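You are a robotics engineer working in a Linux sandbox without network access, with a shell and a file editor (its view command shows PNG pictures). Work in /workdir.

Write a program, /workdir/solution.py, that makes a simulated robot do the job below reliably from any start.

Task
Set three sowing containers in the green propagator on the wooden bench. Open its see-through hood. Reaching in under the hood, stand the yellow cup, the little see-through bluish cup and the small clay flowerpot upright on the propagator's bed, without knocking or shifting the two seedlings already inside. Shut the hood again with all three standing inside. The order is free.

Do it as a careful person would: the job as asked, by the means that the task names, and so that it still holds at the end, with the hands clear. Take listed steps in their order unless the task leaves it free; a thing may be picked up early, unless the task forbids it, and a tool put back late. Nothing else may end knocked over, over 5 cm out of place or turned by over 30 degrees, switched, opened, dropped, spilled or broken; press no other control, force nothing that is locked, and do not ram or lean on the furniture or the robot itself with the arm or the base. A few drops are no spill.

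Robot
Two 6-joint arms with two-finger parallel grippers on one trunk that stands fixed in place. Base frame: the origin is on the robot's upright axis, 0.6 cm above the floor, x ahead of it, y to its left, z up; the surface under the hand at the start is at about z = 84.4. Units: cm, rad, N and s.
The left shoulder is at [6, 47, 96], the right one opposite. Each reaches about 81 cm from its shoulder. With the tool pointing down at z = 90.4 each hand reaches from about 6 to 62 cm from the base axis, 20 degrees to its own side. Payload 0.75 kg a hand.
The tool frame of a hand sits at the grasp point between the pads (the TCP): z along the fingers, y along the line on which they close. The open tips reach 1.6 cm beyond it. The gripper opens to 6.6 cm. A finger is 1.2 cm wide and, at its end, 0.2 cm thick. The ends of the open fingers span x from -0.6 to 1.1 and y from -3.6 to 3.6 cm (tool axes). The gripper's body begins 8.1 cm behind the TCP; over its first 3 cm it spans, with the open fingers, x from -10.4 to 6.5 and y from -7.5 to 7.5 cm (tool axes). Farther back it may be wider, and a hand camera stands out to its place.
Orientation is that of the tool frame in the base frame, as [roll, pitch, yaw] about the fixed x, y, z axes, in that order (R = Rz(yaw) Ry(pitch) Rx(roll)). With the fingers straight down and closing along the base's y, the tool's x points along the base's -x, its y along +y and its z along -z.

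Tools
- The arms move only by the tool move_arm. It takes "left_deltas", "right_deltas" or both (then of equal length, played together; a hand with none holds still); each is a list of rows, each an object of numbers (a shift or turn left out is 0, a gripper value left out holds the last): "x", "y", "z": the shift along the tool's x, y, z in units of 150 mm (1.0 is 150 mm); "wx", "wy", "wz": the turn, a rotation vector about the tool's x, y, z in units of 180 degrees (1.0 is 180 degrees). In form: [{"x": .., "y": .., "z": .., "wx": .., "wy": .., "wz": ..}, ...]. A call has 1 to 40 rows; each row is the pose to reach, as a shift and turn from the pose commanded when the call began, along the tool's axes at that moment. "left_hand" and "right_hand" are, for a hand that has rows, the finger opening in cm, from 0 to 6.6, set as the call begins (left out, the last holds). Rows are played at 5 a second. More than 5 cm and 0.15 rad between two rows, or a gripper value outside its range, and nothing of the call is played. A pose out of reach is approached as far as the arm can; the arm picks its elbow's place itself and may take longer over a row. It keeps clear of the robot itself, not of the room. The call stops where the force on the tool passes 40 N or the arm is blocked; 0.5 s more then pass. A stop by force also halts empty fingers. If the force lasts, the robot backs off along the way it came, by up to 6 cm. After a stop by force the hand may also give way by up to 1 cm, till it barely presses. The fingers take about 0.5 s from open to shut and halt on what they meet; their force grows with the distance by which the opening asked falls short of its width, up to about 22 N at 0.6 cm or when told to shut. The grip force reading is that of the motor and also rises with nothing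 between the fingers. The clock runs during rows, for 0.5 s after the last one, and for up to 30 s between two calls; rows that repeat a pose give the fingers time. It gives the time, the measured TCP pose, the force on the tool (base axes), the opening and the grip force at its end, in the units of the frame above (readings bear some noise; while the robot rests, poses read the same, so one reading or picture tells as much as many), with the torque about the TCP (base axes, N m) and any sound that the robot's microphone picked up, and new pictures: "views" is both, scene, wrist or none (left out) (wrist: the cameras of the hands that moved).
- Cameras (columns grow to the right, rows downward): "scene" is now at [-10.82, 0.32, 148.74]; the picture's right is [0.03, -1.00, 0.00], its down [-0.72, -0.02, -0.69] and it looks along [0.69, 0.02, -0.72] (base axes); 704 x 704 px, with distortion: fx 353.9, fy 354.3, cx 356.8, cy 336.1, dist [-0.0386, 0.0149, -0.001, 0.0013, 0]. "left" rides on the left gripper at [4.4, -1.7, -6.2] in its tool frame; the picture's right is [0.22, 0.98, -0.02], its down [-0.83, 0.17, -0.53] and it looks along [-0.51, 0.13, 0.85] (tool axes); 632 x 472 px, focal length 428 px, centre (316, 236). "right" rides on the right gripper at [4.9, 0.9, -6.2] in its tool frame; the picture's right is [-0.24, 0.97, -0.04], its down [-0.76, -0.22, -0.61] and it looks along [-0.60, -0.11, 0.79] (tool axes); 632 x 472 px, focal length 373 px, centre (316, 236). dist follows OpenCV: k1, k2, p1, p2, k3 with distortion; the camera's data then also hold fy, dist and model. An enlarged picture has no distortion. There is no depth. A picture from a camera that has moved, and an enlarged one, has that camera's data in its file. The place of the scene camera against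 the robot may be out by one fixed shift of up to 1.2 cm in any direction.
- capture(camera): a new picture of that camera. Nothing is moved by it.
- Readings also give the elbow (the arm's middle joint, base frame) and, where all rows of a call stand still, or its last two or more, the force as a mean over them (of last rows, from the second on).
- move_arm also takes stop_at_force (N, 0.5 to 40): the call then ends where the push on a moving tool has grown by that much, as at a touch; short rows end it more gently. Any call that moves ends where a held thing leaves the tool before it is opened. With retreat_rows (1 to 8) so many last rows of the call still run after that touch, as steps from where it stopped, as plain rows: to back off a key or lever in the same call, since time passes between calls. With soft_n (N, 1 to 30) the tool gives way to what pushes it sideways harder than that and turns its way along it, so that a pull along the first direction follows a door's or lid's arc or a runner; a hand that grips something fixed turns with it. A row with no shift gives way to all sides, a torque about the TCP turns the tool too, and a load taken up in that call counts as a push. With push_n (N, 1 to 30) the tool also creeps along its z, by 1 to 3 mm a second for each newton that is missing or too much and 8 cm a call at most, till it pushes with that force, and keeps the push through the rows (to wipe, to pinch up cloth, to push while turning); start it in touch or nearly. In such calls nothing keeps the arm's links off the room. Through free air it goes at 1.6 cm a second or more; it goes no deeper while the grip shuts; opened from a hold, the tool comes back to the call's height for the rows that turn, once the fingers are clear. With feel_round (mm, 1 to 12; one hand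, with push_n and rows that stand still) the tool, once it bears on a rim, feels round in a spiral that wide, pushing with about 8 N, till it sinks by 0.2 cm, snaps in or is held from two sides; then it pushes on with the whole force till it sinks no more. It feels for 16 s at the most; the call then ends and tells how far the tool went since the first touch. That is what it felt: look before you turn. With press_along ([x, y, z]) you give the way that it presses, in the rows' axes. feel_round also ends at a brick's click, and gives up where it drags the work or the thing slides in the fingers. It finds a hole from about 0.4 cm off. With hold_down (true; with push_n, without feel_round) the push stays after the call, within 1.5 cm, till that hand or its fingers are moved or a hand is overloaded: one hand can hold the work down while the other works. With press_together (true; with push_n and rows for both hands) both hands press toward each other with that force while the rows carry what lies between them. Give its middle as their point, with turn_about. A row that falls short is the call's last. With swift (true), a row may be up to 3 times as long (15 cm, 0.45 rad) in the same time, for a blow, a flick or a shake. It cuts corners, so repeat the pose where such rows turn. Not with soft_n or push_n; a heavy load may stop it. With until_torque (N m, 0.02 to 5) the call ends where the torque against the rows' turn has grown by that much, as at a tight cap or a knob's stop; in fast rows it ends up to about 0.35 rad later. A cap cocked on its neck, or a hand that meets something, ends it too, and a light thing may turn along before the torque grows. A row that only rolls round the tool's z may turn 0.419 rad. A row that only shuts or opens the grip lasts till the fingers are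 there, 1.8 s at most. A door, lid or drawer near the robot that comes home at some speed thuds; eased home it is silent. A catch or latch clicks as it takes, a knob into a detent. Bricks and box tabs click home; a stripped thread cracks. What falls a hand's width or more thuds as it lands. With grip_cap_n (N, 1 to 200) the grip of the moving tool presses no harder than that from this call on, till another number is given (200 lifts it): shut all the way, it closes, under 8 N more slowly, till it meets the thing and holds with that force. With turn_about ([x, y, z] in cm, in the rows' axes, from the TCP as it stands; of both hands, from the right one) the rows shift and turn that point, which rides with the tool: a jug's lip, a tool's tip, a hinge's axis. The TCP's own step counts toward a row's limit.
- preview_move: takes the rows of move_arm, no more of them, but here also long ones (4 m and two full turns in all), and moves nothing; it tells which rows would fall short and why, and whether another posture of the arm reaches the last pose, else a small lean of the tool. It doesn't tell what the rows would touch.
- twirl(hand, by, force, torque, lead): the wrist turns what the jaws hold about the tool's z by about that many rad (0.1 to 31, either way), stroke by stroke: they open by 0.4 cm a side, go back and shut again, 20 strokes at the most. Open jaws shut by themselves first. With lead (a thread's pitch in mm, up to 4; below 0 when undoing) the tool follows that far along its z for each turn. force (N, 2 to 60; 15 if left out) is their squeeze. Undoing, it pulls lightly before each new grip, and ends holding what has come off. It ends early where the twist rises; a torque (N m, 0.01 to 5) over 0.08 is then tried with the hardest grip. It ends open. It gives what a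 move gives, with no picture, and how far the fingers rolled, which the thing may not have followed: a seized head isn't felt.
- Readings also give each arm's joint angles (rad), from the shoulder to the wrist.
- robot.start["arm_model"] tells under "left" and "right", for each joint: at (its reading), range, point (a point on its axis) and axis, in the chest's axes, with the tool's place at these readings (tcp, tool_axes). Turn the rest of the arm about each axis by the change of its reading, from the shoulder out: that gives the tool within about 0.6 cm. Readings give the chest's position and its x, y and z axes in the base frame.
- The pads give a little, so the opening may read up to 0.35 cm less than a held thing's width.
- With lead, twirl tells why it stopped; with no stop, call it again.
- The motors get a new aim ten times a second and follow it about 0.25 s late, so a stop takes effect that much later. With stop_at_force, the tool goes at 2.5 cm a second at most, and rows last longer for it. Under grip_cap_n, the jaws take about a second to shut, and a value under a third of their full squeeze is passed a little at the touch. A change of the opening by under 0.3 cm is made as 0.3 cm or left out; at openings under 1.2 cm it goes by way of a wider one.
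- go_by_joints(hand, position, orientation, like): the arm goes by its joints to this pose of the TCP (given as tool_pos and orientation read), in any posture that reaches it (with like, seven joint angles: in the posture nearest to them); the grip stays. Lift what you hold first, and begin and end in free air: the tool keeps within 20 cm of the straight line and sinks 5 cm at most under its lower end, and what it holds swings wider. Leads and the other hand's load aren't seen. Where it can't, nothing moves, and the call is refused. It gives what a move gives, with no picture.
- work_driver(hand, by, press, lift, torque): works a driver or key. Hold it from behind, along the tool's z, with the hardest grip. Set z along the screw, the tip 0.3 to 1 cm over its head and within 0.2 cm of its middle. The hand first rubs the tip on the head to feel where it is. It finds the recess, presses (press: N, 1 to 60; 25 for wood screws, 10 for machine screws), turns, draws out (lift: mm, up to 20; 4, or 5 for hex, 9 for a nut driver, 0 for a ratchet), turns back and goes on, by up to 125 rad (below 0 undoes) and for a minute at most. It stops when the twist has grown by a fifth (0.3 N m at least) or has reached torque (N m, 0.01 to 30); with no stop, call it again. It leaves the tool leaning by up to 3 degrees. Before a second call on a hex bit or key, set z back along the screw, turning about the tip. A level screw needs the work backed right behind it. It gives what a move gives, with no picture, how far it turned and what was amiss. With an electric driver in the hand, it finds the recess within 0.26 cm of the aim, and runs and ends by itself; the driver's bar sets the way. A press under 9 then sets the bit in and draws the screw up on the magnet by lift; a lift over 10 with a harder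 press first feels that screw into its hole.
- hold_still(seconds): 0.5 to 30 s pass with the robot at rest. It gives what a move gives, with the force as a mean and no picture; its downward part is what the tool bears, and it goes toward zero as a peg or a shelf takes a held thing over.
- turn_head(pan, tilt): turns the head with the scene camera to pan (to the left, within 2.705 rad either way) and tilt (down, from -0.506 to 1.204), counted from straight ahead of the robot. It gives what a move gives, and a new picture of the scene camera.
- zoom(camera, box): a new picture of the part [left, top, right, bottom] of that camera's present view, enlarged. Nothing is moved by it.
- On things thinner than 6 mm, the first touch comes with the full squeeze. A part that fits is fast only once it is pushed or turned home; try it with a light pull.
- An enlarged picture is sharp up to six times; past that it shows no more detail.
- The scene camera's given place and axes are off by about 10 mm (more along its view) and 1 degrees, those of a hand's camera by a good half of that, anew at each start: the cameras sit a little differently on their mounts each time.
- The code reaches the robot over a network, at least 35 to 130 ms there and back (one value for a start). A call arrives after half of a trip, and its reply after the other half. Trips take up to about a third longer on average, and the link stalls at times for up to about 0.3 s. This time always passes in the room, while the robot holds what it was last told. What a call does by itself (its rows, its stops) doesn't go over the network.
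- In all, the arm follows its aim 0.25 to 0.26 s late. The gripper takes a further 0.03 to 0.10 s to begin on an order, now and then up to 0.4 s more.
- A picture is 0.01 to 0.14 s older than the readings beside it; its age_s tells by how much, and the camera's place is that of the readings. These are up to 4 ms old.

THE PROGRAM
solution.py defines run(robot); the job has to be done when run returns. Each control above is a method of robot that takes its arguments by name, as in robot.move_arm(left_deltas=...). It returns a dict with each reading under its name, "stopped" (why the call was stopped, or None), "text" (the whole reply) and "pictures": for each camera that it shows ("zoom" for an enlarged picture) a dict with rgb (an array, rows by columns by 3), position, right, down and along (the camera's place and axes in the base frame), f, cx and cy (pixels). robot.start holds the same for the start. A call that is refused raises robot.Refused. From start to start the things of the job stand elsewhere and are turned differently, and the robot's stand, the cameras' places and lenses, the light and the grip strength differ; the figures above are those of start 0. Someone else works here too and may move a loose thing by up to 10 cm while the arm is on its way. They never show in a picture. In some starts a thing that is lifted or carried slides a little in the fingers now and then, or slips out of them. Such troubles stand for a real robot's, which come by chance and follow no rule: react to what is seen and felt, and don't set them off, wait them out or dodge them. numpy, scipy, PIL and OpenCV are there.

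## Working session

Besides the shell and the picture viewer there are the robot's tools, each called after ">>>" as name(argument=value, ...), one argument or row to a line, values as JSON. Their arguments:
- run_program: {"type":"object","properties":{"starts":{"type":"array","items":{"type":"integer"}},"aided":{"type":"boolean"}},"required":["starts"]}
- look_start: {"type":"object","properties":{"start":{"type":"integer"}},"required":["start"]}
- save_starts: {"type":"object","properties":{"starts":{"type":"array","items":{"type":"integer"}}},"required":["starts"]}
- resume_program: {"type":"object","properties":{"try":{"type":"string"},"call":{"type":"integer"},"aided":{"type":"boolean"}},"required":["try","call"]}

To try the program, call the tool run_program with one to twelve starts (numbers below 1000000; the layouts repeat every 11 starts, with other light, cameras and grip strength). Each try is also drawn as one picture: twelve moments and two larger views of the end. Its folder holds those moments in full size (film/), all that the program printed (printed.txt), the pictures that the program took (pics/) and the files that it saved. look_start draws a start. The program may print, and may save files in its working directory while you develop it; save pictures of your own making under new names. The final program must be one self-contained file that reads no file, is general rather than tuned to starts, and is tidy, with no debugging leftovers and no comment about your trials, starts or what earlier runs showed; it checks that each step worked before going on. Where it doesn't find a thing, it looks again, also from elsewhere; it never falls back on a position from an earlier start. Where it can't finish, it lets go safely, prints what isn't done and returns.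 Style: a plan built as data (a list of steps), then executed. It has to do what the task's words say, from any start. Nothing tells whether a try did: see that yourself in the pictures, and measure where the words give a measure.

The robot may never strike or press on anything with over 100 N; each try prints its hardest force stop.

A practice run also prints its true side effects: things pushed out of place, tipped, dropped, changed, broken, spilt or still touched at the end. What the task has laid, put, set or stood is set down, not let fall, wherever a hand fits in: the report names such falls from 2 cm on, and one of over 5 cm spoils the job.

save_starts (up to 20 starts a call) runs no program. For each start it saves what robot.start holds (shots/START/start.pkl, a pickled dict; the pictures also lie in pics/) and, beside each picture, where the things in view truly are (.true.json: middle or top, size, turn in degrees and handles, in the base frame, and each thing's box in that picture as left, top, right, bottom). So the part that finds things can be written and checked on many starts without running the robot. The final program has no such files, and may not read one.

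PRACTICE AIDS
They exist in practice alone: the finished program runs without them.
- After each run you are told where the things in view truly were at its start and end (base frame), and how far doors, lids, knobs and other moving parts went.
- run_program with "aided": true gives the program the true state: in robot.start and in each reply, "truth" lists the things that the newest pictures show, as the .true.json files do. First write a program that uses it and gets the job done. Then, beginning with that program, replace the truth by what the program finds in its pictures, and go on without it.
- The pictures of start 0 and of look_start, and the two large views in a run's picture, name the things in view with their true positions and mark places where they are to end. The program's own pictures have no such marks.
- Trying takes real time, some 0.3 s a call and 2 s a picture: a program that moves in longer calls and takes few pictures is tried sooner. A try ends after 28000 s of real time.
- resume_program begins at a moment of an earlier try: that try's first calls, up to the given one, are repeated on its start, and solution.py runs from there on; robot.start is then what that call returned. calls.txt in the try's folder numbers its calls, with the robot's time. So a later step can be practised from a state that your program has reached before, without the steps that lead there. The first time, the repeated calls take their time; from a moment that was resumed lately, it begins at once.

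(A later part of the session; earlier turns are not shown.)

```bash
cd /workdir && cat src/d_arm.py src/e_route.py
```

```text
# --------------------------------------------------------------------------------------
# An arm: where its hand truly is, what it would touch, and how it is moved
# --------------------------------------------------------------------------------------

WIDE_OPEN = 6.6
STRAIGHT_WRIST = 0.17
ROW_KEYS, ROW_UNITS = ("x", "y", "z", "wx", "wy", "wz"), np.repeat([15.0, np.pi], 3)

# How far off may be: the shoulder's frame, the joints' zeros and the hand camera's frame.
ERROR_SPREAD = np.array([1.8, 1.8, 1.5, 0.008, 0.008, 0.02]
                        + [0.004, 0.008, 0.008, 0.07, 0.04, 0.05]
                        + [0.3, 0.3, 0.5, 0.012, 0.012, 0.012])

# By how many degrees a joint stays off its command: at rest, and against its motion,
# each as a constant and as a part for each N m of load.
SAG = np.array([[0, 0.2, -0.1, 0, 0, 0], [0, 0.165, 0.15, 0.5, 0.35, 0.7]])
FRICTION = np.array([[0.18, 0.34, 0.26, 0.22, 0.22, 0.18], [0, 0.095, 0.055, 0, 0, 0]])


class Trouble(Exception):
    """A step didn't work out."""


class Arm:
    def __init__(self, robot, side):
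        self.robot, self.side, self.reading = robot, side, robot.start
        self.signs = np.array([-SIDES[side], 1, 1, -SIDES[side], 1, -SIDES[side]])
        self.shoulder = shift(*np.add(robot.start["chest position"],
                                      robot.start["arm_model"][side]["point"][1]))
        self.command = self.shoulder @ links(self.q)[2]
        self.bracket = inverse(self.command) @ camera_frame(robot.start["pictures"][side])
        self.stand = np.eye(4)  # the robot's base frame in the world
        self.errors, self.doubt = np.zeros(18), np.diag(ERROR_SPREAD ** 2)
        self.sightings = []
        self.directions, self.trim = np.zeros(6, int), np.zeros((3, 6))
        self.opening = WIDE_OPEN
        self.load = None        # the pot that it holds, in the tool's frame
        self.engaged = False    # whether the fingers are round a pot's wall or the handle
        self.wood = None        # the bench's tone in its camera, once it is calibrated
        self.other = None

    @property
    def q(self):
        return np.delete(self.reading[f"{self.side}_joint angles"], 2) * self.signs

    @property
    def width(self):
        return self.reading[f"{self.side}_width"]

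    @property
    def held(self):
        """The pot that it holds, in the world."""
        return self.load.at(self.tool() @ self.load.frame)

    def root(self, errors):
        return self.stand @ self.shoulder @ frame_of(errors[:6])

    def tool(self, q=None, errors=None):
        """The tool's true frame in the world at joint readings q."""
        q, errors = self.q if q is None else q, self.errors if errors is None else errors
        return self.root(errors) @ links(q + errors[6:12])[2]

    def camera(self, q=None, errors=None):
        errors = self.errors if errors is None else errors
        return self.tool(q, errors) @ self.bracket @ frame_of(errors[12:])

    def joints(self, tool):
        """The joint readings at which the tool truly has this frame in the world."""
        return joints_for(inverse(self.root(self.errors)) @ tool) - self.errors[6:12]

    def calibrate(self):
        """Estimates the errors from sightings: joints, camera frame and its information."""
        prior = np.diag(ERROR_SPREAD ** -2)
        for _ in range(6):
            normal, pull = prior.copy(), -prior @ self.errors
            for q, frame, information in self.sightings:
                miss, slope = slopes(lambda e: motion_of(inverse(frame) @ self.camera(q, e)),
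                                     self.errors, 1e-6)
                weighted = slope.T @ information / np.sqrt(1 + miss @ information @ miss / 12)
                normal, pull = normal + weighted @ slope, pull - weighted @ miss
            self.doubt = inverse(normal)
            self.errors = self.errors + self.doubt @ pull

    def balls(self, q, opening):
        """Centres and radii of balls that cover the hand, and then the rest of the arm."""
        finger = FINGER_BALLS + [0, opening / 2, 0, 0]
        lens = np.r_[place(self.bracket, [0, 0, -1.2]), 1.6]
        hand = np.vstack([finger, finger * [1, -1, 1, 1], lens, BODY_BALLS])
        elbow, wrist, tool = links(q + self.errors[6:12])
        shares = np.linspace(0, 1, 8)[:, None]
        centres = np.concatenate([spread_over(tool, hand[:, :3]),
                                  wrist[:, None] + (elbow - wrist)[:, None] * shares,
                                  elbow[:, None] * shares[:-1:2]], 1)
        return place(self.root(self.errors), centres), np.r_[hand[:, 3], [4] * 8, 0, 4, 4, 4]

    def part_gaps(self, q, scene, opening):
        """For a stack of joint readings, the clearances of the fingertips and of all else."""
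        result = np.full((len(q), 2), -9.0)
        usable = in_range(q)
        if not usable.any():
            return result
        centres, radii = self.balls(q[usable], opening)
        gaps = np.minimum(scene.thing_distance(centres), scene.support_distance(centres))
        other = self.other.balls(self.other.q[None], 0)[0][0]
        for start, end, radius in ((0, -12, 11), (-12, -5, 6), (-5, -4, 6)):
            gaps = np.minimum(gaps, rod_distance(centres, other[start], other[end]) - radius)
        gaps = np.stack([(gaps - radii)[:, part].min(1) for part in (radii < 0.8, radii > 0.8)], -1)

        hand, (wrist, elbow, shoulder) = centres[:, :-15], (centres[:, [i]] for i in (-12, -5, -4))
        ahead, aside, _ = np.moveaxis(local(self.stand, hand), -1, 0)
        own = np.min([rod_distance(hand, shoulder - [0, 0, 12], shoulder) - 8,
                      rod_distance(hand, shoulder, elbow) - 4,
                      rod_distance(hand, elbow, wrist) - 4.5,
                      np.maximum(ahead + 8, np.abs(aside) - 58)], 0) - radii[:-15]
        cramped = (own.min(1) < 0) | (length((wrist - shoulder)[:, 0, :2]) < 6)
        result[usable] = np.where(cramped[:, None], -9.0, gaps)
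        return result

    def clearance(self, q, scene, opening):
        return self.part_gaps(q, scene, opening).min(1)

    def gaps(self, q, scene):
        """Columns of its parts' clearances, and of its load's from things and the ground."""
        gaps = self.part_gaps(q, scene, self.opening)
        if not self.load:
            return gaps
        wall = spread_over(self.tool(np.nan_to_num(q)) @ self.load.frame, self.load.rings())
        return np.c_[gaps, scene.thing_distance(wall).min(1),
                     0.8 * scene.support_distance(wall).min(1)]

    def take_reading(self, reply, command):
        self.reading = self.other.reading = reply
        self.command = self.shoulder @ links(self.q)[2] if reply["stopped"] else command
        DEBUG('STOPPED', reply["stopped"], reply["text"]) if reply["stopped"] else 0

    def play(self, commands, **options):
        """Sends tool frames, in the robot's frame, as rows; tells whether all were played."""
        for part in np.array_split(commands, -(-len(commands) // 40)):
            rows = [dict(zip(ROW_KEYS, map(float, motion / ROW_UNITS)))
                    for motion in motion_of(inverse(self.command) @ part)]
            reply = self.robot.move_arm(**{f"{self.side}_deltas": rows,
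                                           f"{self.side}_hand": self.opening}, **options)
            self.take_reading(reply, part[-1])
            if reply["stopped"]:
                return False
        return True

    def follow(self, path, speed=15.0, free=True, **options):
        """Goes along joint readings at about this many cm a second, leading for sag and
        friction. What is left over after a move through free air trims the next one."""
        path = np.vstack([self.q, path])
        steps = motion_of(inverse(links(path[:-1])[2]) @ links(path[1:])[2])
        rows = np.max([length(steps[:, :3]), 35 * length(steps[:, 3:]),
                       25 * np.abs(np.diff(path, axis=0)).max(1)], 0) / (0.2 * speed)
        rows = np.r_[0, np.cumsum(rows + 1e-6)]
        count = int(rows[-1]) + 2
        pace = np.minimum(np.minimum(np.arange(count), np.arange(count)[::-1]) / 2 + 0.4, 1)
        times = np.r_[0, np.cumsum(pace)] * rows[-1] / pace.sum()
        path = np.stack([np.interp(times, rows, joint) for joint in path.T], -1)

        leads = []
        for move, load in zip(np.diff(path, axis=0), loads(path[1:])):
            self.directions = np.where(np.abs(move) > 3e-4, np.sign(move), self.directions)
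            self.directions = self.directions.astype(int)
            lag = SAG[0] + SAG[1] * load - self.directions * (FRICTION[0] + FRICTION[1] * abs(load))
            leads.append(self.trim[self.directions, range(6)] - np.radians(lag))
        aims = self.shoulder @ links(path[1:] + leads)[2]
        commands = []
        for before, after in zip([self.command, *aims], aims):
            motion = motion_of(inverse(before) @ after)
            parts = int(max(length(motion[:3]) / 4.8, length(motion[3:]) / 0.14)) + 1
            commands += [before @ frame_of(motion * (k + 1) / parts) for k in range(parts)]
        played = self.play(np.array(commands + commands[-1:]), **options)
        if played and free:
            left_over = np.clip(path[-1] - self.q, -0.008, 0.008)
            self.trim[self.directions, range(6)] += 0.6 * left_over
            self.trim = np.clip(self.trim, -0.02, 0.02)
        elif free:
            raise Trouble(f"the {self.side} arm was stopped: {self.reading['stopped']}")
        return played

    def settle(self, tool, tolerance=0.15):
        """Closes the last millimetres to a frame in the world."""
        for _ in range(4):
            if length((tool - self.tool())[:3, 3]) < tolerance:
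                break
            self.slide(tool)

    def line(self, start, end):
        """Joint readings along a straight line between two tool frames."""
        motion = motion_of(inverse(start) @ end)
        count = 2 + int(max(length(motion[:3]) / 0.7, length(motion[3:]) / 0.03))
        return self.joints(start @ frame_of(np.linspace(0, 1, count)[:, None] * motion))

    def slide(self, tool, speed=5.0, **options):
        """Moves the tool straight to a frame in the world."""
        path = self.line(self.tool(), tool)
        if not in_range(path, -0.05).all() or np.abs(np.diff(path, axis=0)).max() > 0.5:
            raise Trouble(f"the {self.side} arm can't go straight on")
        return self.follow(path[1:], speed, **options)

    def grip(self, opening, rows=5, **options):
        self.opening = opening
        return self.play(np.array([self.command] * rows), **options)

    def view(self):
        """A new picture of the hand's camera, with the fingers left out."""
        view = View(self.robot.capture(camera=self.side)["pictures"][self.side], self.camera())
        self.hide_fingers(view)
        return view

    def hide_fingers(self, view):
        for side in (1, -1):
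            corners = (FINGER_HULL + [0, self.width / 2, 0]) * [1, side, 1]
            view.hide_hull(place(self.tool(), corners), 12)


# --------------------------------------------------------------------------------------
# Routes through free air
# --------------------------------------------------------------------------------------

JOINT_WEIGHTS = np.array([1.0, 1.0, 0.8, 0.35, 0.45, 0.25])
BENT_WRIST = 0.3
RAISED = np.array([0, -0.6, 1.35, 0, 1.9, 0])
RANDOM = np.random.default_rng(1)


def joint_line(start, end):
    return np.linspace(start, end, 2 + int(np.abs(end - start).max() / 0.025))


def is_smooth(path):
    """Whether joint readings follow each other closely, with the wrist bent throughout."""
    return bool((np.abs(np.diff(path, axis=0)) < 0.25).all()
                and (np.abs(path[:, 4]) > STRAIGHT_WRIST).all())


def drawn_back(tools, back, up=0.0):
    """Tool frames moved level against the way they point, and up."""
    offsets = [0, 0, up] - back * unit(tools[..., :3, Z] * [1, 1, 0])
    return shift(*np.moveaxis(offsets, -1, 0)) @ tools


def shortest_route(nodes, costs, passage):
    """The cheapest chain of passages from node 0 to node 1, trying them only as needed."""
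    costs, tried = np.array(costs), {}
    for _ in range(500):
        before = csgraph.dijkstra(costs, indices=0, return_predecessors=True)[1]
        if before[1] < 0:
            break
        chain = [1]
        while chain[0]:
            chain.insert(0, before[chain[0]])
        hops = list(zip(chain, chain[1:]))
        for a, b in sorted(hops, key=min):
            if (a, b) not in tried:
                tried[a, b] = passage(nodes[a], nodes[b])
            if tried[a, b] is None:
                costs[a, b] = costs[b, a] = np.inf
                costs[:, [node for node in (a, b) if node > 1]] *= 1.1
                break
        else:
            return np.vstack([tried[hop] for hop in hops])
    return None


def clearance_test(arm, ends, scene, margin, slack):
    """A test of joint readings for a margin that shrinks to what a route's ends have.

    The slack, from 0 to 1, lets it shrink more, and farther from the ends.
    """
    at_ends = np.maximum(arm.gaps(ends, scene), -0.5)
    least = np.minimum(at_ends - 0.25, margin + (0.6 - margin) * np.sqrt(slack))

    def is_clear(q):
        away = np.abs((q[:, None] - ends) * JOINT_WEIGHTS).max(-1)
        needed = (least + 5 * np.maximum(away - 0.4 * slack, 0)[..., None]).min(1)
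        clear = arm.gaps(q, scene) >= np.minimum(needed, margin * (1 - slack / 2))
        return clear.all(1) | (away.min(1) < 0.01)

    return is_clear


def free_route(arm, goal, scene, margin, slack):
    """Joint readings that lead to a goal clear of everything, or None."""
    start, _ = ends = np.array([arm.q, goal])
    is_clear = clearance_test(arm, ends, scene, margin, slack)

    def passage(a, b):
        path = joint_line(a, b)
        return path if is_clear(path).all() else None

    count = 400
    nodes = start + (goal - start) * np.clip(RANDOM.uniform(-0.3, 1.3, (count, 1)), 0, 1)
    nodes[:, 1:3] += RANDOM.uniform(0, 1, (count, 1)) ** 2 * (RAISED[1:3] - nodes[:, 1:3])
    nodes += RANDOM.uniform(0.1, 1, (count, 1)) * RANDOM.normal([0, -0.3, 0, 0, 0, 0], 0.4,
                                                                (count, 6))
    folded = [np.r_[end[0], RAISED[1:5], end[5]] for end in ends]
    nearby = [arm.joints(drawn_back(arm.tool(end), back, up))
              for end in ends for back, up in ((0, 8), (6, 6), (5, 0.5), (10, 3))]
    nodes = np.vstack([folded, nearby, nodes])
    nodes = np.vstack([ends, nodes[is_clear(nodes) & (nodes[:, 4] > BENT_WRIST)][:70]])
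    costs = length((nodes[:, None] - nodes) * JOINT_WEIGHTS) + 0.1
    return shortest_route(nodes, costs, passage)


def level_route(arm, goal, scene, margin, slack):
    """A route on which the held pot stays upright, and low over the bench, or None."""
    ends = np.array([arm.q, goal])
    is_clear = clearance_test(arm, ends, scene, margin, slack)

    def passage(a, b):
        path = np.vstack([a, arm.line(arm.tool(a), arm.tool(b))[1:-1], b])
        return path if is_smooth(path) and is_clear(path).all() else None

    def nodes_round(shares, scatter, swing, wanted, ahead=None):
        """Clear nodes scattered round points of the straight way."""
        count = len(shares)
        feet = first[:3, 3] + (last - first)[:3, 3] * shares[:, None]
        feet[:, X] = feet[:, X] if ahead is None else ahead
        feet[:, :2] += RANDOM.normal(0, scatter, (count, 2))
        feet[:, Z] = RANDOM.choice([first[Z, 3], last[Z, 3]], count) + RANDOM.choice(
            [0, 0.7, 1.4, 1.4, 4, 8], count)
        heading = motion_of(inverse(last) @ first)[5] * (1 - shares) + RANDOM.normal(0, swing, count)
        frames = shift(*feet.T) @ turn(Z, heading) @ shift(*-last[:3, 3]) @ last
        nodes = arm.joints(frames @ inverse(arm.load.frame))
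        return nodes[(nodes[:, 4] > BENT_WRIST) & is_clear(nodes)][:wanted]

    first, last = arm.tool(ends) @ arm.load.frame
    along = RANDOM.uniform(0, 1, 500)
    nodes = np.vstack([ends, nodes_round(0 * along, 3, 0.3, 20), nodes_round(along, 7, 0.5, 40),
                       nodes_round(along ** 0.5, 2.5, 0.4, 40, BASE_LOW[X] - 1),
                       nodes_round(along ** 0, 3.5, 0.15, 30)])
    feet = (arm.tool(nodes) @ arm.load.frame)[:, :3, 3]
    height = scene.support_distance(feet) + 5 * np.maximum(BASE_LOW[X] - 4 - feet[:, X], 0)
    costs = (length(feet[:, None] - feet) * (1 + 0.1 * (height[:, None] + height))
             + 10 * length((nodes[:, None] - nodes) * JOINT_WEIGHTS) + 2)
    return shortest_route(nodes, costs, passage)


def travel(arm, route, scene, speed):
    """Follows a route, more slowly where it passes close to something."""
    gaps = ndimage.minimum_filter1d(arm.gaps(route, scene).min(1), 7)
    arm.follow(route, np.clip(5 * gaps, 4, speed))


def go(arm, goal, scene, margin=3.0):
    """Takes the arm to joint readings through free air."""
    for slack in (0, 0.3, 0.6, 1, 1):
        route = free_route(arm, goal, scene, margin, slack)
        if route is not None:
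            DEBUG('narrow route', slack) if slack else 0
            return travel(arm, route, scene, 22.0)
    raise Trouble(f"there is no free way for the {arm.side} arm")
```

```bash
cd /workdir && cat src/f_find.py src/g_calibrate.py src/h_pots.py
```

```text
# --------------------------------------------------------------------------------------
# Finding the propagator with the head's camera
# --------------------------------------------------------------------------------------

ROUGH_BENCH_HEIGHT = 84.4


class Head:
    """The scene camera."""

    def __init__(self, robot, arms):
        self.robot, self.arms = robot, arms
        self.stand = np.eye(4)  # the robot's base frame in the world
        self.mount = np.eye(4)  # the camera's true frame in the one that is reported
        self.picture = robot.start["pictures"]["scene"]
        self.angles = np.array(robot.start["head pan, tilt"])

    @property
    def frame(self):
        return self.stand @ camera_frame(self.picture) @ self.mount

    def turn_by(self, pan, tilt):
        self.angles = np.clip(self.angles + [pan, tilt], [-1.5, 0.2], [1.5, 1.15])
        reply = self.robot.turn_head(pan=float(self.angles[0]), tilt=float(self.angles[1]))
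        self.picture = reply["pictures"]["scene"]

    def aim(self, point):
        x, y, z = np.transpose([self.frame[:3, Z], unit(point - self.frame[:3, 3])])
        self.turn_by(wrap(np.diff(np.arctan2(y, x))[0]), -np.diff(np.arcsin(z))[0])

    def view_of(self, picture):
        view = View(picture, self.frame @ inverse(camera_frame(self.picture))
                    @ camera_frame(picture))
        for arm in self.arms:
            centres, radii = arm.balls(arm.q[None], arm.width)
            view.hide_balls(centres[0], radii + 0.3)
        return view

    def wide_view(self):
        self.picture = self.robot.capture(camera="scene")["pictures"]["scene"]
        return self.view_of(self.picture)

    def close_view(self, point, radius):
        """An enlarged picture of what lies within a radius of a point."""
        wide = View(self.picture, self.frame)
        half = np.clip(radius * wide.focal[0] / local(self.frame, point)[Z],
                       wide.size.min() / 12, wide.size.min() / 2)
        middle = np.clip(wide.pixels(point), half, wide.size - half)
        box = [int(edge) for edge in np.r_[middle - half, middle + half]]
        return self.view_of(self.robot.zoom(camera="scene", box=box)["pictures"]["zoom"])

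    def set_frame(self, frame):
        """Takes the camera to be at this frame in the world, on a robot that stands level."""
        reported = camera_frame(self.picture)
        heading = turn(Z, motion_of(frame @ inverse(reported))[5])
        self.stand = shift(*frame[:3, 3]) @ heading @ shift(*-reported[:3, 3])
        self.mount = inverse(self.stand @ reported) @ frame
        for arm in self.arms:
            arm.stand = self.stand


def mean_at(view, image, points):
    """An image's mean over each set of points, and the share of the set that shows."""
    pixels = view.pixels(points)
    shown = view.shows(pixels)
    return (view.at(image, pixels) * shown).sum(-1) / np.maximum(shown.sum(-1), 1), shown.mean(-1)


def peaks(places, scores, count, apart):
    """The indices of the best scores whose places lie well apart."""
    found = []
    for _ in range(count):
        found.append(np.argmax(scores))
        scores = np.where(length(places - places[found[-1]]) < apart, -np.inf, scores)
    return found


def redness_at(view, frames, points):
    """For each frame, how light and red a view is at its points, and the share that shows."""
    return mean_at(view, view.tone @ [0.5, 1, 0], spread_over(frames, points))


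def propagator_guesses(view):
    """Frames, best first, at which a view shows a green slab of the base's size on wood."""
    inside = np.vstack([grid([-10, -3, 4], [-18, -9, 0, 9, 18], [BED_HEIGHT]),
                        grid([BASE_LOW[X]], np.linspace(-19, 19, 8), [2])])
    borders = [grid([-15, -17], np.linspace(-19, 19, 6), [0])]
    borders += [grid([-13, -9, -5], [y], [2]) for y in (-25, 25)]
    poses = grid(np.arange(15, 95, 1.5), np.arange(-100, 100, 1.5), np.arange(-0.5, 0.51, 0.1))
    frames = shift(poses[:, 0], poses[:, 1], ROUGH_BENCH_HEIGHT) @ turn(Z, poses[:, 2])
    green, shown = redness_at(view, frames, inside)
    front, right, left = [np.maximum(wood - green, 0) * np.minimum(2 * share, 1) for wood, share
                          in (redness_at(view, frames, border) for border in borders)]
    return frames[peaks(poses, np.minimum(2 * shown, 1) * front * (right + left), 2, 15)]


def base_offset(view):
    """The small shift and turn at which the base's silhouette best parts green from wood."""
    outline = base_outline(view.eye)
    points, along = outline[outline[:, 6] > 0, :3], outline[outline[:, 6] > 0, 3:6]
    outward = unit(np.cross(along, view.eye - points))
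    outward *= np.sign((outward * (points - [0, 0, BED_HEIGHT / 2])).sum(1))[:, None]
    poses = grid(*[np.arange(-7, 7.1, 0.5)] * 2, np.arange(-0.21, 0.22, 0.03))
    frames = shift(poses[:, 0], poses[:, 1]) @ turn(Z, poses[:, 2])
    redness = view.tone @ [0.5, 1, 0]
    outer, inner = (view.pixels(spread_over(frames, points + k * outward)) for k in (0.7, -0.7))
    steps = np.clip(view.at(redness, outer) - view.at(redness, inner), 0, 0.4)
    return frames[np.argmax((steps * view.shows(outer) * view.shows(inner)).sum(1))]


def hood_angle_guess(view):
    """The hood's angle at which its outline lies nearest to the edges in a view."""
    angles = np.radians(np.arange(0, 51))
    return angles[np.argmax([view.edge_match(hood_outline(a, view.eye)) for a in angles])]


def fit_propagator(view, angle, looseness=1.0):
    """The fit of the propagator's outline, the camera's frame and the hood's angle.

    With no angle, the base alone is fitted.
    """
    def model(values):
        frame = shift(*values[6] * unit(view.eye)) @ frame_of(values[:6]) @ view.frame
        if angle is None:
            return base_outline(view.eye), frame
        return propagator_outline(angle + values[7], view.eye), frame

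    spread = np.r_[looseness * np.array([0.4, 0.4, 0.4, 0.015, 0.015, 0.03, 2.0]), 0.03]
    fit = fit_outline(view, model, spread, search=angle is not None)
    DEBUG('propagator', view, *model(fit.values), fit)
    return fit, model(fit.values)[1], (angle or 0) + fit.values[7]


def find_propagator(head):
    """Makes the propagator's frame the world's, and returns the hood's angle."""
    for pan in (0, 0.4, -0.8, -0.4, 1.6):
        head.set_frame(camera_frame(head.picture))
        head.turn_by(pan, 0)
        for guess in propagator_guesses(head.view_of(head.picture)):
            head.set_frame(inverse(guess) @ camera_frame(head.picture))
            head.aim(np.array([0, -20, 0]))
            view = head.close_view(np.array([0, 0, 10]), 36)
            view.frame = inverse(base_offset(view)) @ view.frame
            view.frame = fit_propagator(view, None)[1]
            for _ in range(2):
                fit, view.frame, angle = fit_propagator(view, hood_angle_guess(view))
            if fit.support > 0.5 and fit.visible > 0.6:
                head.set_frame(view.frame)
                return angle
    raise Trouble("the propagator is nowhere to be seen")


def measure_hood(head):
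    view = head.close_view(np.array([0, 0, 14]), 36)
    fit, _, angle = fit_propagator(view, hood_angle_guess(view), 0.2)
    if fit.support < 0.4:
        raise Trouble("the hood can't be made out")
    return angle


# --------------------------------------------------------------------------------------
# Calibrating an arm by its hand's pictures of the propagator
# --------------------------------------------------------------------------------------

SIGHTING_NOISE = np.diag(np.repeat([0.08, 0.002], 3) ** 2)
SIGHTINGS_NEEDED = 5


def camera_slope(arm, q):
    """How the hand camera's frame at joint readings q depends on the arm's errors."""
    back = inverse(arm.camera(q))
    return slopes(lambda errors: motion_of(back @ arm.camera(q, errors)), arm.errors, 1e-6)[1]


def sight_propagator(arm, q, view, hood_angle):
    """How well the propagator fits a view taken at joint readings q, and the sighting."""
    view.frame, slope = arm.camera(q), camera_slope(arm, q)
    spread = np.sqrt(np.diag(slope @ arm.doubt @ slope.T + 9 * SIGHTING_NOISE))
    outline = propagator_outline(hood_angle, view.eye)
    fit = fit_outline(view, lambda values: (outline, view.frame @ frame_of(values)), spread)
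    information = fit.information / 4
    information = np.linalg.solve(np.eye(6) + information @ SIGHTING_NOISE, information)
    return (fit.support * min(fit.visible / 0.6, 1),
            (q, view.frame @ frame_of(fit.values), information))


def fit_looks(arm, looks, hood_angle):
    """Calibrates the arm anew, beginning with the looks that fit best by themselves."""
    arm.sightings = []
    arm.calibrate()
    waiting = sorted(looks, key=lambda look: -sight_propagator(arm, *look, hood_angle)[0])
    for least in (0.62, 0.58, 0.52):
        turn_now, waiting = waiting, []
        for q, view in turn_now:
            support, sighting = sight_propagator(arm, q, view, hood_angle)
            DEBUG('sighting', view, propagator_outline(hood_angle, view.eye), sighting[1], None, round(support, 2))
            if support > least:
                arm.sightings.append(sighting)
                arm.calibrate()
            else:
                waiting.append((q, view))
    DEBUG('misses', [round(m @ i @ m, 1) for q, f, i in arm.sightings for m in [motion_of(inverse(f) @ arm.camera(q))]])
    for q, view in looks:
        view.frame = arm.camera(q)


def viewing_poses(arm, scene, point, headings, dips, distances, count=1000):
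    """Random joint readings, well clear of everything, with the hand's camera on a point."""
    def between(low, high):
        return RANDOM.uniform(low, high, count)

    cameras = (shift(*point) @ turn(Z, between(*headings)) @ turn(Y, between(*dips))
               @ shift(x=-between(*distances)) @ turn(Y, np.pi / 2)
               @ turn(Z, between(-np.pi, np.pi)) @ turn(X, -0.15))
    q = arm.joints(cameras @ inverse(arm.bracket))
    q = q[(q[:, 4] > BENT_WRIST) & in_range(q, 0.15)]
    return q[arm.clearance(q, scene, WIDE_OPEN) > 7]


def calibrate(arm, scene):
    """Looks at the propagator from the poses that tell most about the arm's errors.

    Returns the views.
    """
    def worth(q):
        slope = camera_slope(arm, q)
        gain = np.linalg.slogdet(slope @ inverse(known) @ slope.T + 4 * SIGHTING_NOISE)[1]
        return gain - 0.6 * length((q - arm.q) * JOINT_WEIGHTS)

    middle = np.array([-7.0, 0.0, 8.0])
    nearest = max(33.0, length(arm.root(arm.errors)[:3, 3] - middle) - 62)
    known, looks, arm.opening = np.diag(ERROR_SPREAD ** -2), [], WIDE_OPEN
    for count in (SIGHTINGS_NEEDED + 1, 3, 3):
        for _ in range(count):
            poses = viewing_poses(arm, scene, middle, (-1.5, 1.5), (0.4, 1.3),
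                                  (nearest, nearest + 15), 2000)
            if len(poses):
                go(arm, max(poses[:30], key=worth), scene, 6.0)
                looks.append((arm.q, arm.view()))
                slope = camera_slope(arm, arm.q)
                known = known + slope.T @ inverse(4 * SIGHTING_NOISE) @ slope
        fit_looks(arm, looks, scene.hood_angle)
        if len(arm.sightings) >= SIGHTINGS_NEEDED:
            return [view for _, view in looks]
    return []


# --------------------------------------------------------------------------------------
# Finding the containers, the seedlings and whatever else stands about
# --------------------------------------------------------------------------------------

SURE = 0.55
LYING_SPREAD = np.array([0.1, 1.5, 1.5, 0.2, 0.02, 0.04, 0.001])


def pot_spread(along=0.0, up=0.0, tilt=0.0, size=0.0, stretch=0.0):
    return np.array([along, along, up, tilt, tilt, size, stretch]) + 1e-5


def fit_pot(view, pot, spread, search=True):
    """The pot where a view shows it, and the fit."""
    fit = fit_outline(view, lambda values: (pot.varied(values).outline(view.eye), view.frame),
                      spread, search)
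    DEBUG(pot.kind.name, view if pot.kind != SEEDLING else Ellipsis, pot.varied(fit.values).outline(view.eye), None, fit)
    return pot.varied(fit.values), fit


def without_propagator(view, hood_angle):
    """A copy of a view in which the propagator is left out."""
    view = copy.copy(view)
    view.hidden = view.hidden.copy()
    view.hide_hull(box_corners(BASE_LOW, BASE_HIGH), 2)
    view.hide_hull(place(hood_frame(hood_angle), box_corners(HOOD_LOW, HOOD_HIGH)), 2)
    return view


def usual_tone(view, points):
    pixels = view.pixels(points)
    tones = view.at(view.tone, pixels[view.shows(pixels)])
    return np.median(tones, 0) if len(tones) > 60 else None


def wood_tone(view, hood_angle):
    """The tone of the bench's wood round the propagator; None where too little shows."""
    return usual_tone(without_propagator(view, hood_angle),
                      grid(np.arange(-18, 22, 1.5), np.arange(-70, 30, 1.5), [0]))


def blob_scores(view, image, centres, radius):
    """How much higher an image is within balls of this radius than round them."""
    ring = radius * round_edge(1, 0, np.arange(12) * np.pi / 6)[:, :3] @ view.frame[:3, :3].T
    inside, shown = mean_at(view, image, centres[:, None] + np.vstack([0.3 * ring[::3], 0.7 * ring]))
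    outside, _ = mean_at(view, image, centres[:, None] + 1.7 * ring)
    return (inside - outside) * np.minimum(2 * shown, 1)


def ground_under(points):
    """Points dropped onto the bench or the bed."""
    points = points * [1, 1, 0]
    points[..., Z] = BED_HEIGHT * (box_distance(points, BASE_LOW, BASE_HIGH) <= 0)
    return points


def woodness(view, wood):
    """For each pixel, how much it has the wood's colour (0 to 1)."""
    return np.clip(1.7 - length((view.tone - wood) * [0.25, 1, 1]) / 0.14, 0, 1)


def likeness(view, kind, wood):
    """For each pixel, how much it has a container's colour (0 to 1)."""
    light, red, yellow = np.moveaxis(view.tone - wood, -1, 0)
    hue = wrap(np.arctan2(yellow, red) - np.arctan2(kind.tint[2], kind.tint[1]))
    return (1 - woodness(view, wood)) * np.exp(-(hue / 0.65) ** 4
                                               - ((light - kind.tint[0]) / 0.45) ** 4)


def container_guesses(view, kind, wood):
    """Pots, best first, where a view shows a patch of a container's colour and size."""
    feet = ground_under(grid(np.arange(-22, 50), np.arange(-110, 45), [0]))
    centres = feet + [0, 0, kind.radius * kind.height / 2]
    image = likeness(view, kind, wood) - woodness(view, wood) / 2
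    scores = np.minimum(blob_scores(view, image, centres, kind.radius),
                        2 * blob_scores(view, likeness(view, kind, wood), centres, kind.radius))
    return [kind.standing(feet[i]) for i in peaks(view.pixels(centres), scores, 3, 30)
            if scores[i] > 0.2]


def overlap(view, image, pot):
    """How well a pot's silhouette agrees with the high part of an image (0 to 1)."""
    hull = view.hull(place(pot.frame, pot.rings(count=24)))
    inside, near = np.zeros((2,) + image.shape, np.uint8)
    cv2.fillConvexPoly(inside, hull, 1)
    cv2.polylines(near, [hull], True, 1, 1 + int(0.3 * np.sqrt(inside.sum())))
    inside, near = inside > view.hidden, (near > inside) & (view.hidden == 0)
    return image[inside].sum() / (inside.sum() + image[near].sum() + 100)


def examine(view, pot, wood):
    """Makes out a container that is near its believed place, upright or on its side.

    Returns how sure that is (0 to 1) and the pot.
    """
    image = likeness(view, pot.kind, wood)

    def judged(guess, spread):
        found, fit = fit_pot(view, guess, spread)
        DEBUG('overlap', round(overlap(view, image, found), 2))
        return fit.support * overlap(view, image, found) * min(2 * fit.visible, 1), found

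    results = [judged(pot, pot_spread(1.5, size=0.06))]
    if results[0][0] < SURE:
        lying = [pot.lying(ground_under(pot.foot), heading) for heading in np.arange(20) * np.pi / 10]
        lying.sort(key=lambda guess: -overlap(view, image, guess))
        results += [judged(guess, LYING_SPREAD) for guess in lying[:4]]
    return max(results, key=lambda result: result[0])


def seedling_scores(view, feet):
    """How much a view shows a dark, dull patch of a pot's size over each place on the bed."""
    bed = usual_tone(view, feet)
    if bed is None:
        return np.zeros(len(feet))
    light, red, yellow = np.moveaxis(view.tone - bed, -1, 0)
    dull = np.clip((red - yellow / 2) / 0.1, 0, 1) * np.clip(0.7 - light / 0.1, 0, 1)
    return blob_scores(view, dull, feet + [0, 0, 3.2], SEEDLING.radius)


def seedlings_in(views):
    """The two seedlings' pots, from several views of the bed."""
    feet = grid(np.arange(-9, 9.1, 0.5), np.arange(-17, 17.1, 0.5), [BED_HEIGHT])
    scores = np.mean([seedling_scores(view, feet) for view in views], 0)
    seedlings = []
    for index in peaks(feet, scores, 2, 5.5):
        guess = SEEDLING.standing(feet[index])
        fits = [fit_pot(view, guess, pot_spread(0.6, size=0.05))[1] for view in views]
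        values = [fit.values for fit in fits if fit.support > 0.42 and fit.visible > 0.6]
        if scores[index] < 0.15 or len(values) < 2:
            raise Trouble("the seedlings can't be made out")
        seedlings.append(guess.varied(np.median(values, 0)))
    return tuple(seedlings)


def seen_through(view, scene, points):
    """Whether a view shows the bench, or a container on it, behind each point."""
    wood = wood_tone(view, scene.hood_angle)
    if wood is None:
        return np.zeros(points.shape[:-1], bool)
    view = without_propagator(view, scene.hood_angle)
    bench = np.uint8(woodness(view, wood) > 0.5)
    for pot in scene.containers.values():
        if local(view.frame, pot.middle)[Z] > 10:
            wall = place(pot.frame, pot.rings((-0.1, 1.15), grow=1.2))
            cv2.fillConvexPoly(bench, view.hull(wall), 1)
    bench = cv2.morphologyEx(bench, cv2.MORPH_OPEN, np.ones((5, 5), np.uint8))
    pixels, rays = view.pixels(points), points - view.eye
    return (-rays[..., Z] > 0.35 * length(rays)) & view.shows(pixels) & (view.at(bench, pixels) > 0)


def map_clutter(views, scene):
    """What stands where no wood shows, as high and as overhanging as the views allow."""
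    centres = Clutter.centres()
    free = np.any([seen_through(view, scene, centres) for view in views], 0)
    patches, _ = ndimage.label(ndimage.binary_closing(free[..., 0], np.ones((2, 2))))
    bare = patches == 1 + np.argmax(np.bincount(patches.ravel(), minlength=2)[1:])
    beside = base_distance(centres[:, :, 0]) > 2.5
    standing = ndimage.binary_opening(~bare & (np.cumsum(bare, X) > 2) & beside, np.ones((2, 2)))
    columns = standing[..., None] & (np.cumsum(free, Z) == 0)
    return Clutter(ndimage.maximum_filter(columns, (9, 9, 1)) & beside[..., None] & ~free, bare)
```

```bash
cd /workdir && cat src/i_survey.py src/j_choose.py
```

```text
# --------------------------------------------------------------------------------------
# Steps that look: what is known about the job, and how it is found out
# --------------------------------------------------------------------------------------

PARKED = np.array([1.75, 0.15, 1.3, 0, 1.7, 0])


class Job:
    """The robot, and all that it has found out."""

    def __init__(self, robot):
        self.arms = left, right = Arm(robot, "left"), Arm(robot, "right")
        left.other, right.other = right, left
        self.head = Head(robot, self.arms)
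        self.scene, self.surveyed = None, False
        self.views = []  # of the bench, before anything was moved

    @property
    def ready_arms(self):
        return [arm for arm in self.arms if arm.wood is not None]

    def note(self, **changes):
        self.scene = replace(self.scene, **changes)


def parking_joints(arm):
    return PARKED * [SIDES[arm.side], 1, 1, 1, 1, 1]


def swing_arms_aside(job):
    """Raises the arms and swings them out of the head's view, away from the bench."""
    for arm in job.arms:
        parked = parking_joints(arm)
        stops = [arm.q, RAISED, np.r_[parked[0], RAISED[1:]], parked]
        if np.abs(arm.q - parked).max() > 0.1:
            arm.follow(np.vstack([joint_line(a, b) for a, b in zip(stops, stops[1:])]), 20.0)


def park(job, *arms):
    for arm in arms:
        if np.abs(arm.q - parking_joints(arm)).max() > 0.1:
            go(arm, parking_joints(arm), job.scene, 4.0)


def locate_propagator(job):
    scene = Scene(find_propagator(job.head))
    for y in (-60, -20):
        job.head.aim(np.array([0, y, 0]))
        job.views.append(job.head.view_of(job.head.picture))
    job.scene = replace(scene, clutter=map_clutter(job.views, scene))


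def calibrate_arms(job):
    """Calibrates both arms, and finds the seedlings in the same pictures."""
    looks = []
    for arm in job.arms:
        views = calibrate(arm, job.scene)
        DEBUG('calibrated', arm.side, arm.errors, len(arm.sightings))
        park(job, arm)
        tones = [wood_tone(view, job.scene.hood_angle) for view in views]
        tones = [tone for tone in tones if tone is not None]
        arm.wood = np.median(tones, 0) if tones else None
        looks += views
    if not job.ready_arms:
        raise Trouble("the hands' cameras don't make out the propagator")
    job.views += looks
    nearest = sorted(looks, key=lambda view: length(view.eye))[:8]
    job.note(seedlings=seedlings_in(nearest + [job.head.close_view(np.array([0, 0, 8]), 24)]))
    DEBUG('seedlings', [(p.foot, round(p.radius, 2)) for p in job.scene.seedlings])


def overlook(job, point):
    """A view of a point on the bench from the nearer hand, or None if it can't get one."""
    for arm in sorted(job.ready_arms, key=lambda arm: length(arm.root(arm.errors)[:3, 3] - point)):
        poses = viewing_poses(arm, job.scene, point, (-np.pi, np.pi), (0.7, 1.25), (26, 40))
        eyes = arm.camera(poses)[:, :3, 3]
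        sight = point + (eyes - point) * np.linspace(0.1, 0.6, 6)[:, None, None]
        behind_hood = box_distance(local(hood_frame(job.scene.hood_angle), sight),
                                   HOOD_LOW, HOOD_HIGH).min(0, initial=9) < 2
        costs = (behind_hood - unit(eyes - point)[:, Z]
                 + 0.1 * length((poses - arm.q) * JOINT_WEIGHTS))
        if len(poses):
            park(job, arm.other)
            go(arm, poses[np.argmin(costs)], job.scene, 5.0)
            arm.grip(WIDE_OPEN, 2)
            return arm.view()
    return None


def make_out(job, view, wood, guess):
    """Notes a container if a view shows it near the guess; tells whether it does."""
    sureness, pot = examine(view, guess, wood)
    DEBUG('examined', pot, round(sureness, 2))
    if sureness > SURE:
        job.scene = job.scene.with_pot(pot)
    return sureness > SURE


def find_container(job, kind):
    """Looks where it was last seen, then all over, then from the hands."""
    head, known = job.head, [pot for pot in job.scene.containers.values() if pot.kind == kind]
    points = [pot.foot for pot in known] + [np.array([5.0, y, 0.0]) for y in (-30, -60, 0)]
    for point in points:
        head.aim(point)
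        view = head.view_of(head.picture)
        wood = wood_tone(view, job.scene.hood_angle)
        if wood is not None and any(make_out(job, head.close_view(guess.middle, 11), wood, guess)
                                    for guess in known + container_guesses(view, kind, wood)):
            return
    for point in points:
        view = overlook(job, point)
        wood = view and wood_tone(view, job.scene.hood_angle)
        if wood is not None and any(make_out(job, view, wood, guess)
                                    for guess in known + container_guesses(view, kind, wood)):
            return park(job, *job.arms)
    raise Trouble(f"the {kind.name} is nowhere to be seen")


def look_round_containers(job):
    """Finds out how much room there is round the containers."""
    views = [overlook(job, pot.middle) for pot in
             sorted(job.scene.containers.values(), key=lambda pot: pot.foot[Y])]
    job.views += [view for view in views if view]
    job.note(clutter=map_clutter(job.views, job.scene))
    DEBUG('clutter', job.scene)
    job.surveyed = True
    park(job, *job.arms)


def look_at_hood(job):
    job.head.aim(np.array([0, -10, 5]))
    job.note(hood_angle=measure_hood(job.head))
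    DEBUG('hood', round(np.degrees(job.scene.hood_angle), 1))


# --------------------------------------------------------------------------------------
# Choosing grips and places. A container is pinched by its wall, one finger inside, with
# the hand leaning back so that it passes under the open hood.
# --------------------------------------------------------------------------------------

PINCH_OPENING, BACK_OFF, LIFT = 3.0, 3.5, 1.4
FINGER_TIP = np.array([0.25, 0.0, 1.6])
TIP_HALF_WIDTH, FINGER_TAPER = 0.55, 0.3
HEADINGS = np.radians(np.arange(-180, 180, 15))
PINCHES = list(itertools.product((1, -1), np.radians([15, 25, 33, 41, 49, 58]), (0, np.pi)))
STOPOVER_COST = 7.0


@dataclass
class Move:
    """A way to take a pot and stand it on a spot."""
    cost: float
    spot: np.ndarray
    arm: Arm = None
    grasp: np.ndarray = None  # the tool's frame in the pot's
    stopover: object = None   # a move that has to bring the pot within reach first


def pinch_depth(pot, lean):
    """How far below the rim a leaning fingertip fits, with the finger clear of the wall."""
    chord = 1.2 * (pot.radius - pot.kind.wall) - 2 * TIP_HALF_WIDTH * np.cos(lean)
    return np.clip(chord / np.tan(lean + FINGER_TAPER) - TIP_HALF_WIDTH * np.sin(lean), 0.6, 2.2)


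def pinch_frame(pot, side, lean, roll):
    """The tool's frame, in the pot's, with the fingers on either side of the wall."""
    depth = pinch_depth(pot, lean)
    ahead = 0.3 * min((depth + TIP_HALF_WIDTH * np.sin(lean)) * np.tan(lean + FINGER_TAPER),
                      pot.radius)
    z0, r0, z1, r1 = pot.kind.profile[-1]
    taper = np.arctan2((r1 - r0) * pot.radius, (z1 - z0) * pot.height)
    return (shift(0, side * (pot.radius - pot.kind.wall / 2 - 0.1), pot.height)
            @ turn(X, -side * taper) @ shift(ahead, 0, -depth) @ turn(Y, np.pi - lean)
            @ turn(Z, roll) @ shift(*-FINGER_TIP))


def tightness(gap):
    """What a narrow gap costs."""
    return np.where(gap > 0.5, 7 / np.clip(gap, 0.5, 5) ** 2, np.inf)


def posture_cost(q):
    """What it costs to come near a straight wrist or a joint's end."""
    spare = np.minimum(q - JOINT_RANGE[:, 0], JOINT_RANGE[:, 1] - q).min(-1)
    spare = np.minimum(spare - 0.04, q[..., 4] - BENT_WRIST)
    return np.where(spare > 0, 40 * np.maximum(0.25 - spare, 0) ** 2, np.inf)


def holding_cost(arm, tools, scene):
    """What it costs to have the hand at tool frames, lifted and backed off; and the joints."""
    flat = tools.reshape(-1, 4, 4)
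    costs = np.zeros(len(flat))
    clear = flat @ shift(z=-BACK_OFF)
    for frames in (flat, shift(z=LIFT) @ flat, clear, drawn_back(clear, 3, 0.5)):
        left = np.isfinite(costs)
        q = arm.joints(frames[left])
        costs[left] = np.maximum(costs[left], posture_cost(q)
                                 + tightness(arm.clearance(q, scene, PINCH_OPENING)))
    return costs.reshape(tools.shape[:-2]), np.nan_to_num(arm.joints(tools))


def turning_cost(start, end):
    """What a carry costs; the wrist can't roll past its end with the pot upright."""
    change = end - start
    roll = np.maximum(np.abs(change[..., 3] + change[..., 5]), np.abs(change[..., 3]))
    return np.where(roll < 2.8, 0.5 * length(change * JOINT_WEIGHTS) + 0.1 * roll ** 3, np.inf)


def moves_to(arms, pot, spots, scene, stopovers=()):
    """For each spot, the best move of a pot to it: straight, or by way of a stopover."""
    scene = scene.without(pot.kind)
    grasps = turn(Z, HEADINGS) @ np.array([pinch_frame(pot, *pinch) for pinch in PINCHES])[:, None]
    leans = np.array(PINCHES)[:, 1:2]
    weakness = 2 * (2.2 - pinch_depth(pot, leans)) ** 2 + 60 * np.maximum(leans - 0.87, 0)
    moves = [Move(np.inf, spot) for spot in spots]
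    for arm in arms:
        leaving = None
        for stopover in (None, *stopovers):
            start = shift(*stopover.spot) if stopover else pot.frame
            taking, here = holding_cost(arm, start @ grasps, scene)
            taking += weakness + (STOPOVER_COST + stopover.cost if stopover else 0)
            if not np.isfinite(taking).any():
                continue
            if leaving is None:
                leaving, there = holding_cost(arm, shift(*spots.T)[:, None, None] @ grasps, scene)
            for index in np.flatnonzero(np.isfinite(leaving).any((1, 2))):
                costs = taking + (leaving[index, :, :, None]
                                  + turning_cost(here[:, None], there[index, :, :, None])).min(1)
                best = np.unravel_index(np.argmin(costs), costs.shape)
                if costs[best] < moves[index].cost:
                    moves[index] = Move(costs[best], spots[index], arm, grasps[best], stopover)
    return moves


def stopovers_at(arms, pot, spots, scene):
    """The moves that can stand a pot on these spots of the bench for the time being."""
    spots = np.reshape(spots, (-1, 3))
    spots = spots[gap_to_pots(pot, spots, scene.without(pot.kind).containers.values()) > 3]
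    return [move for move in moves_to(arms, pot, spots, scene) if move.arm]


def handy_stopovers(arms, pot, now, then):
    """For each arm, the move that stands the pot now where that arm takes it best then."""
    spots = grid(np.arange(-14, 12, 4), np.arange(-65, 50, 4), [0])
    moves = stopovers_at(arms, pot, spots[(now.clutter.room(spots) > pot.radius + 2.5)
                                          & (base_distance(spots) > pot.radius + 3)], now)
    spots = np.reshape([move.spot for move in moves], (-1, 3))
    grasps = np.array([pinch_frame(pot, *pinch) for pinch in PINCHES if pinch[1] > 0.5])
    tools = shift(*spots.T)[:, None, None] @ turn(Z, HEADINGS) @ grasps[:, None]
    found = []
    for arm in arms:
        taking = holding_cost(arm, tools, then.without(pot.kind))[0].min(2)
        costs = (np.minimum(taking, 20).mean(1) + taking.min(1) + 0.05 * length(spots)
                 + [move.cost for move in moves])
        if np.isfinite(costs).any():
            found.append(moves[np.argmin(costs)])
    return found


def rescue_move(arms, pot, opened):
    """The move that fetches a pot forward while the hood is shut, if the open one bars it."""
    def cheapest(now):
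        return min(handy_stopovers(arms, pot, now, opened), key=lambda move: move.cost,
                   default=Move(np.inf, None))

    if pot.middle[X] < 0 or not 0 < base_distance(pot.middle * [1, 1, 0]) < 25:
        return None
    move = cheapest(replace(opened, hood_angle=0.0))
    barred = cheapest(opened.without(*CONTAINERS)).cost > move.cost + STOPOVER_COST
    return move if barred else None


def gap_to_hood(pot, spots):
    """How near the swinging hood comes to the pot on each spot."""
    wall = spots[:, None] + pot.rings(count=16)
    return np.min([hood_distance(wall, a).min(1) for a in np.linspace(0, HOOD_OPEN, 25)], 0)


def gap_to_pots(pot, spots, others):
    return np.min([np.full(len(spots), 99.0)]
                  + [length((spots - other.middle)[:, :2]) - pot.radius - other.radius
                     - np.sin(other.tilt) * other.height / 4 for other in others], 0)


def is_set(pot):
    """Whether a pot stands upright on the bed, where the hood can be shut over it."""
    return (pot.tilt < 0.15 and abs(pot.foot[Z] - BED_HEIGHT) < 1
            and (np.abs(pot.foot[:2]) + pot.foot_radius < BED_HALF + 0.3).all()
            and gap_to_hood(pot, pot.foot[None])[0] > 0.3)


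def narrowness(pot, spots, scene):
    """What it costs to have a pot stand on each spot of the bed."""
    others = [*scene.seedlings, *scene.without(pot.kind).containers.values()]
    return (tightness(gap_to_hood(pot, spots) - 0.2)
            + tightness(gap_to_pots(pot, spots, others) - 0.3))


def bed_spots(pot, scene):
    spots = grid(np.r_[-7.4:-4:0.8, -3:7:1.5], np.arange(-15.6, 15.7, 1.2), [BED_HEIGHT])
    return spots[np.isfinite(narrowness(pot, spots, scene))]


def is_open_to_front(pot, spot, scene):
    """Whether a pot fits between the others on its way from the bed's front to a spot."""
    xs, ys = np.arange(-22, 8, 0.5), np.arange(-17, 17.1, 0.5)
    places = grid(xs, ys, [BED_HEIGHT])
    others = [*scene.seedlings, *scene.without(pot.kind).containers.values()]
    lanes, _ = ndimage.label((gap_to_pots(pot, places, others) > 0.7).reshape(len(xs), len(ys)))
    lane = lanes.flat[np.argmin(length(places - spot))]
    return lane > 0 and lane in lanes[0]


def arrangements(pots, choices, scene):
    """One move of its choices for each pot, with their cost: the best unlike sets first."""
    shapes = np.where(np.eye(len(pots)), -1, 1)
    spots = [np.reshape([move.spot for move in moves], (*shape, 3))
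             for moves, shape in zip(choices, shapes)]
    total = sum(np.reshape(narrowness(pot, these.reshape(-1, 3), scene)
                           + [move.cost for move in moves], shape)
                for pot, these, moves, shape in zip(pots, spots, choices, shapes))
    for (a, here), (b, there) in itertools.combinations(zip(pots, spots), 2):
        total = total + tightness(length(here - there) - a.radius - b.radius - 0.2)
    while np.isfinite(total).any():
        best = np.unravel_index(np.argmin(total), total.shape)
        moves = [moves[index] for moves, index in zip(choices, best)]
        yield total[best], moves
        total[sum(length(these - move.spot) for these, move in zip(spots, moves)) < 6] = np.inf


def best_order(arms, pots, spots, scene, stops):
    """The cost of the best order for pots with given spots, and their moves in that order."""
    def worked_out(order):
        state = scene
        for done, index in enumerate(order):
            pot, spot = pots[index], spots[index]
            key = index, frozenset(order[:done])
            if key not in known:
                stopovers = stopovers_at(arms, pot, stops[index], state)
                known[key], = moves_to(arms, pot, spot[None], state, stopovers)
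                known[key].cost += 0 if is_open_to_front(pot, spot, state) else 50
            yield pot, known[key]
            state = state.with_pot(pot.at(shift(*spot)))

    def cost(moves):
        return sum(move.cost + 0.02 * rank * move.spot[X] for rank, (_, move) in enumerate(moves))

    known = {}
    best = min((list(worked_out(order)) for order in itertools.permutations(range(len(pots)))),
               key=cost)
    return cost(best), best


def choose_moves(arms, pots, scene):
    """The pots in the best order, each with its move to the bed."""
    emptied, choices, stops = scene.without(*[pot.kind for pot in pots]), [], []
    for pot in pots:
        stopovers = [move for now in (scene, emptied)
                     for move in handy_stopovers(arms, pot, now, now)]
        stops.append(np.unique([move.spot for move in stopovers], axis=0))
        moves = moves_to(arms, pot, bed_spots(pot, scene), emptied, stopovers)
        choices.append([move for move in moves if move.arm])
        if not choices[-1]:
            raise Trouble(f"the {pot.kind.name} can't be brought to a free place on the bed")
    best, lowest = None, np.inf
    for rough_cost, moves in itertools.islice(arrangements(pots, choices, scene), 16):
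        if rough_cost > lowest - 1:
            break
        cost, ordered = best_order(arms, pots, [move.spot for move in moves], scene, stops)
        cost += rough_cost - sum(move.cost for move in moves)
        DEBUG('arrangement', round(rough_cost, 1), round(cost, 1))
        if cost < lowest:
            best, lowest = ordered, cost
    if best is None:
        raise Trouble("the containers don't all fit where the hands reach")
    return best
```

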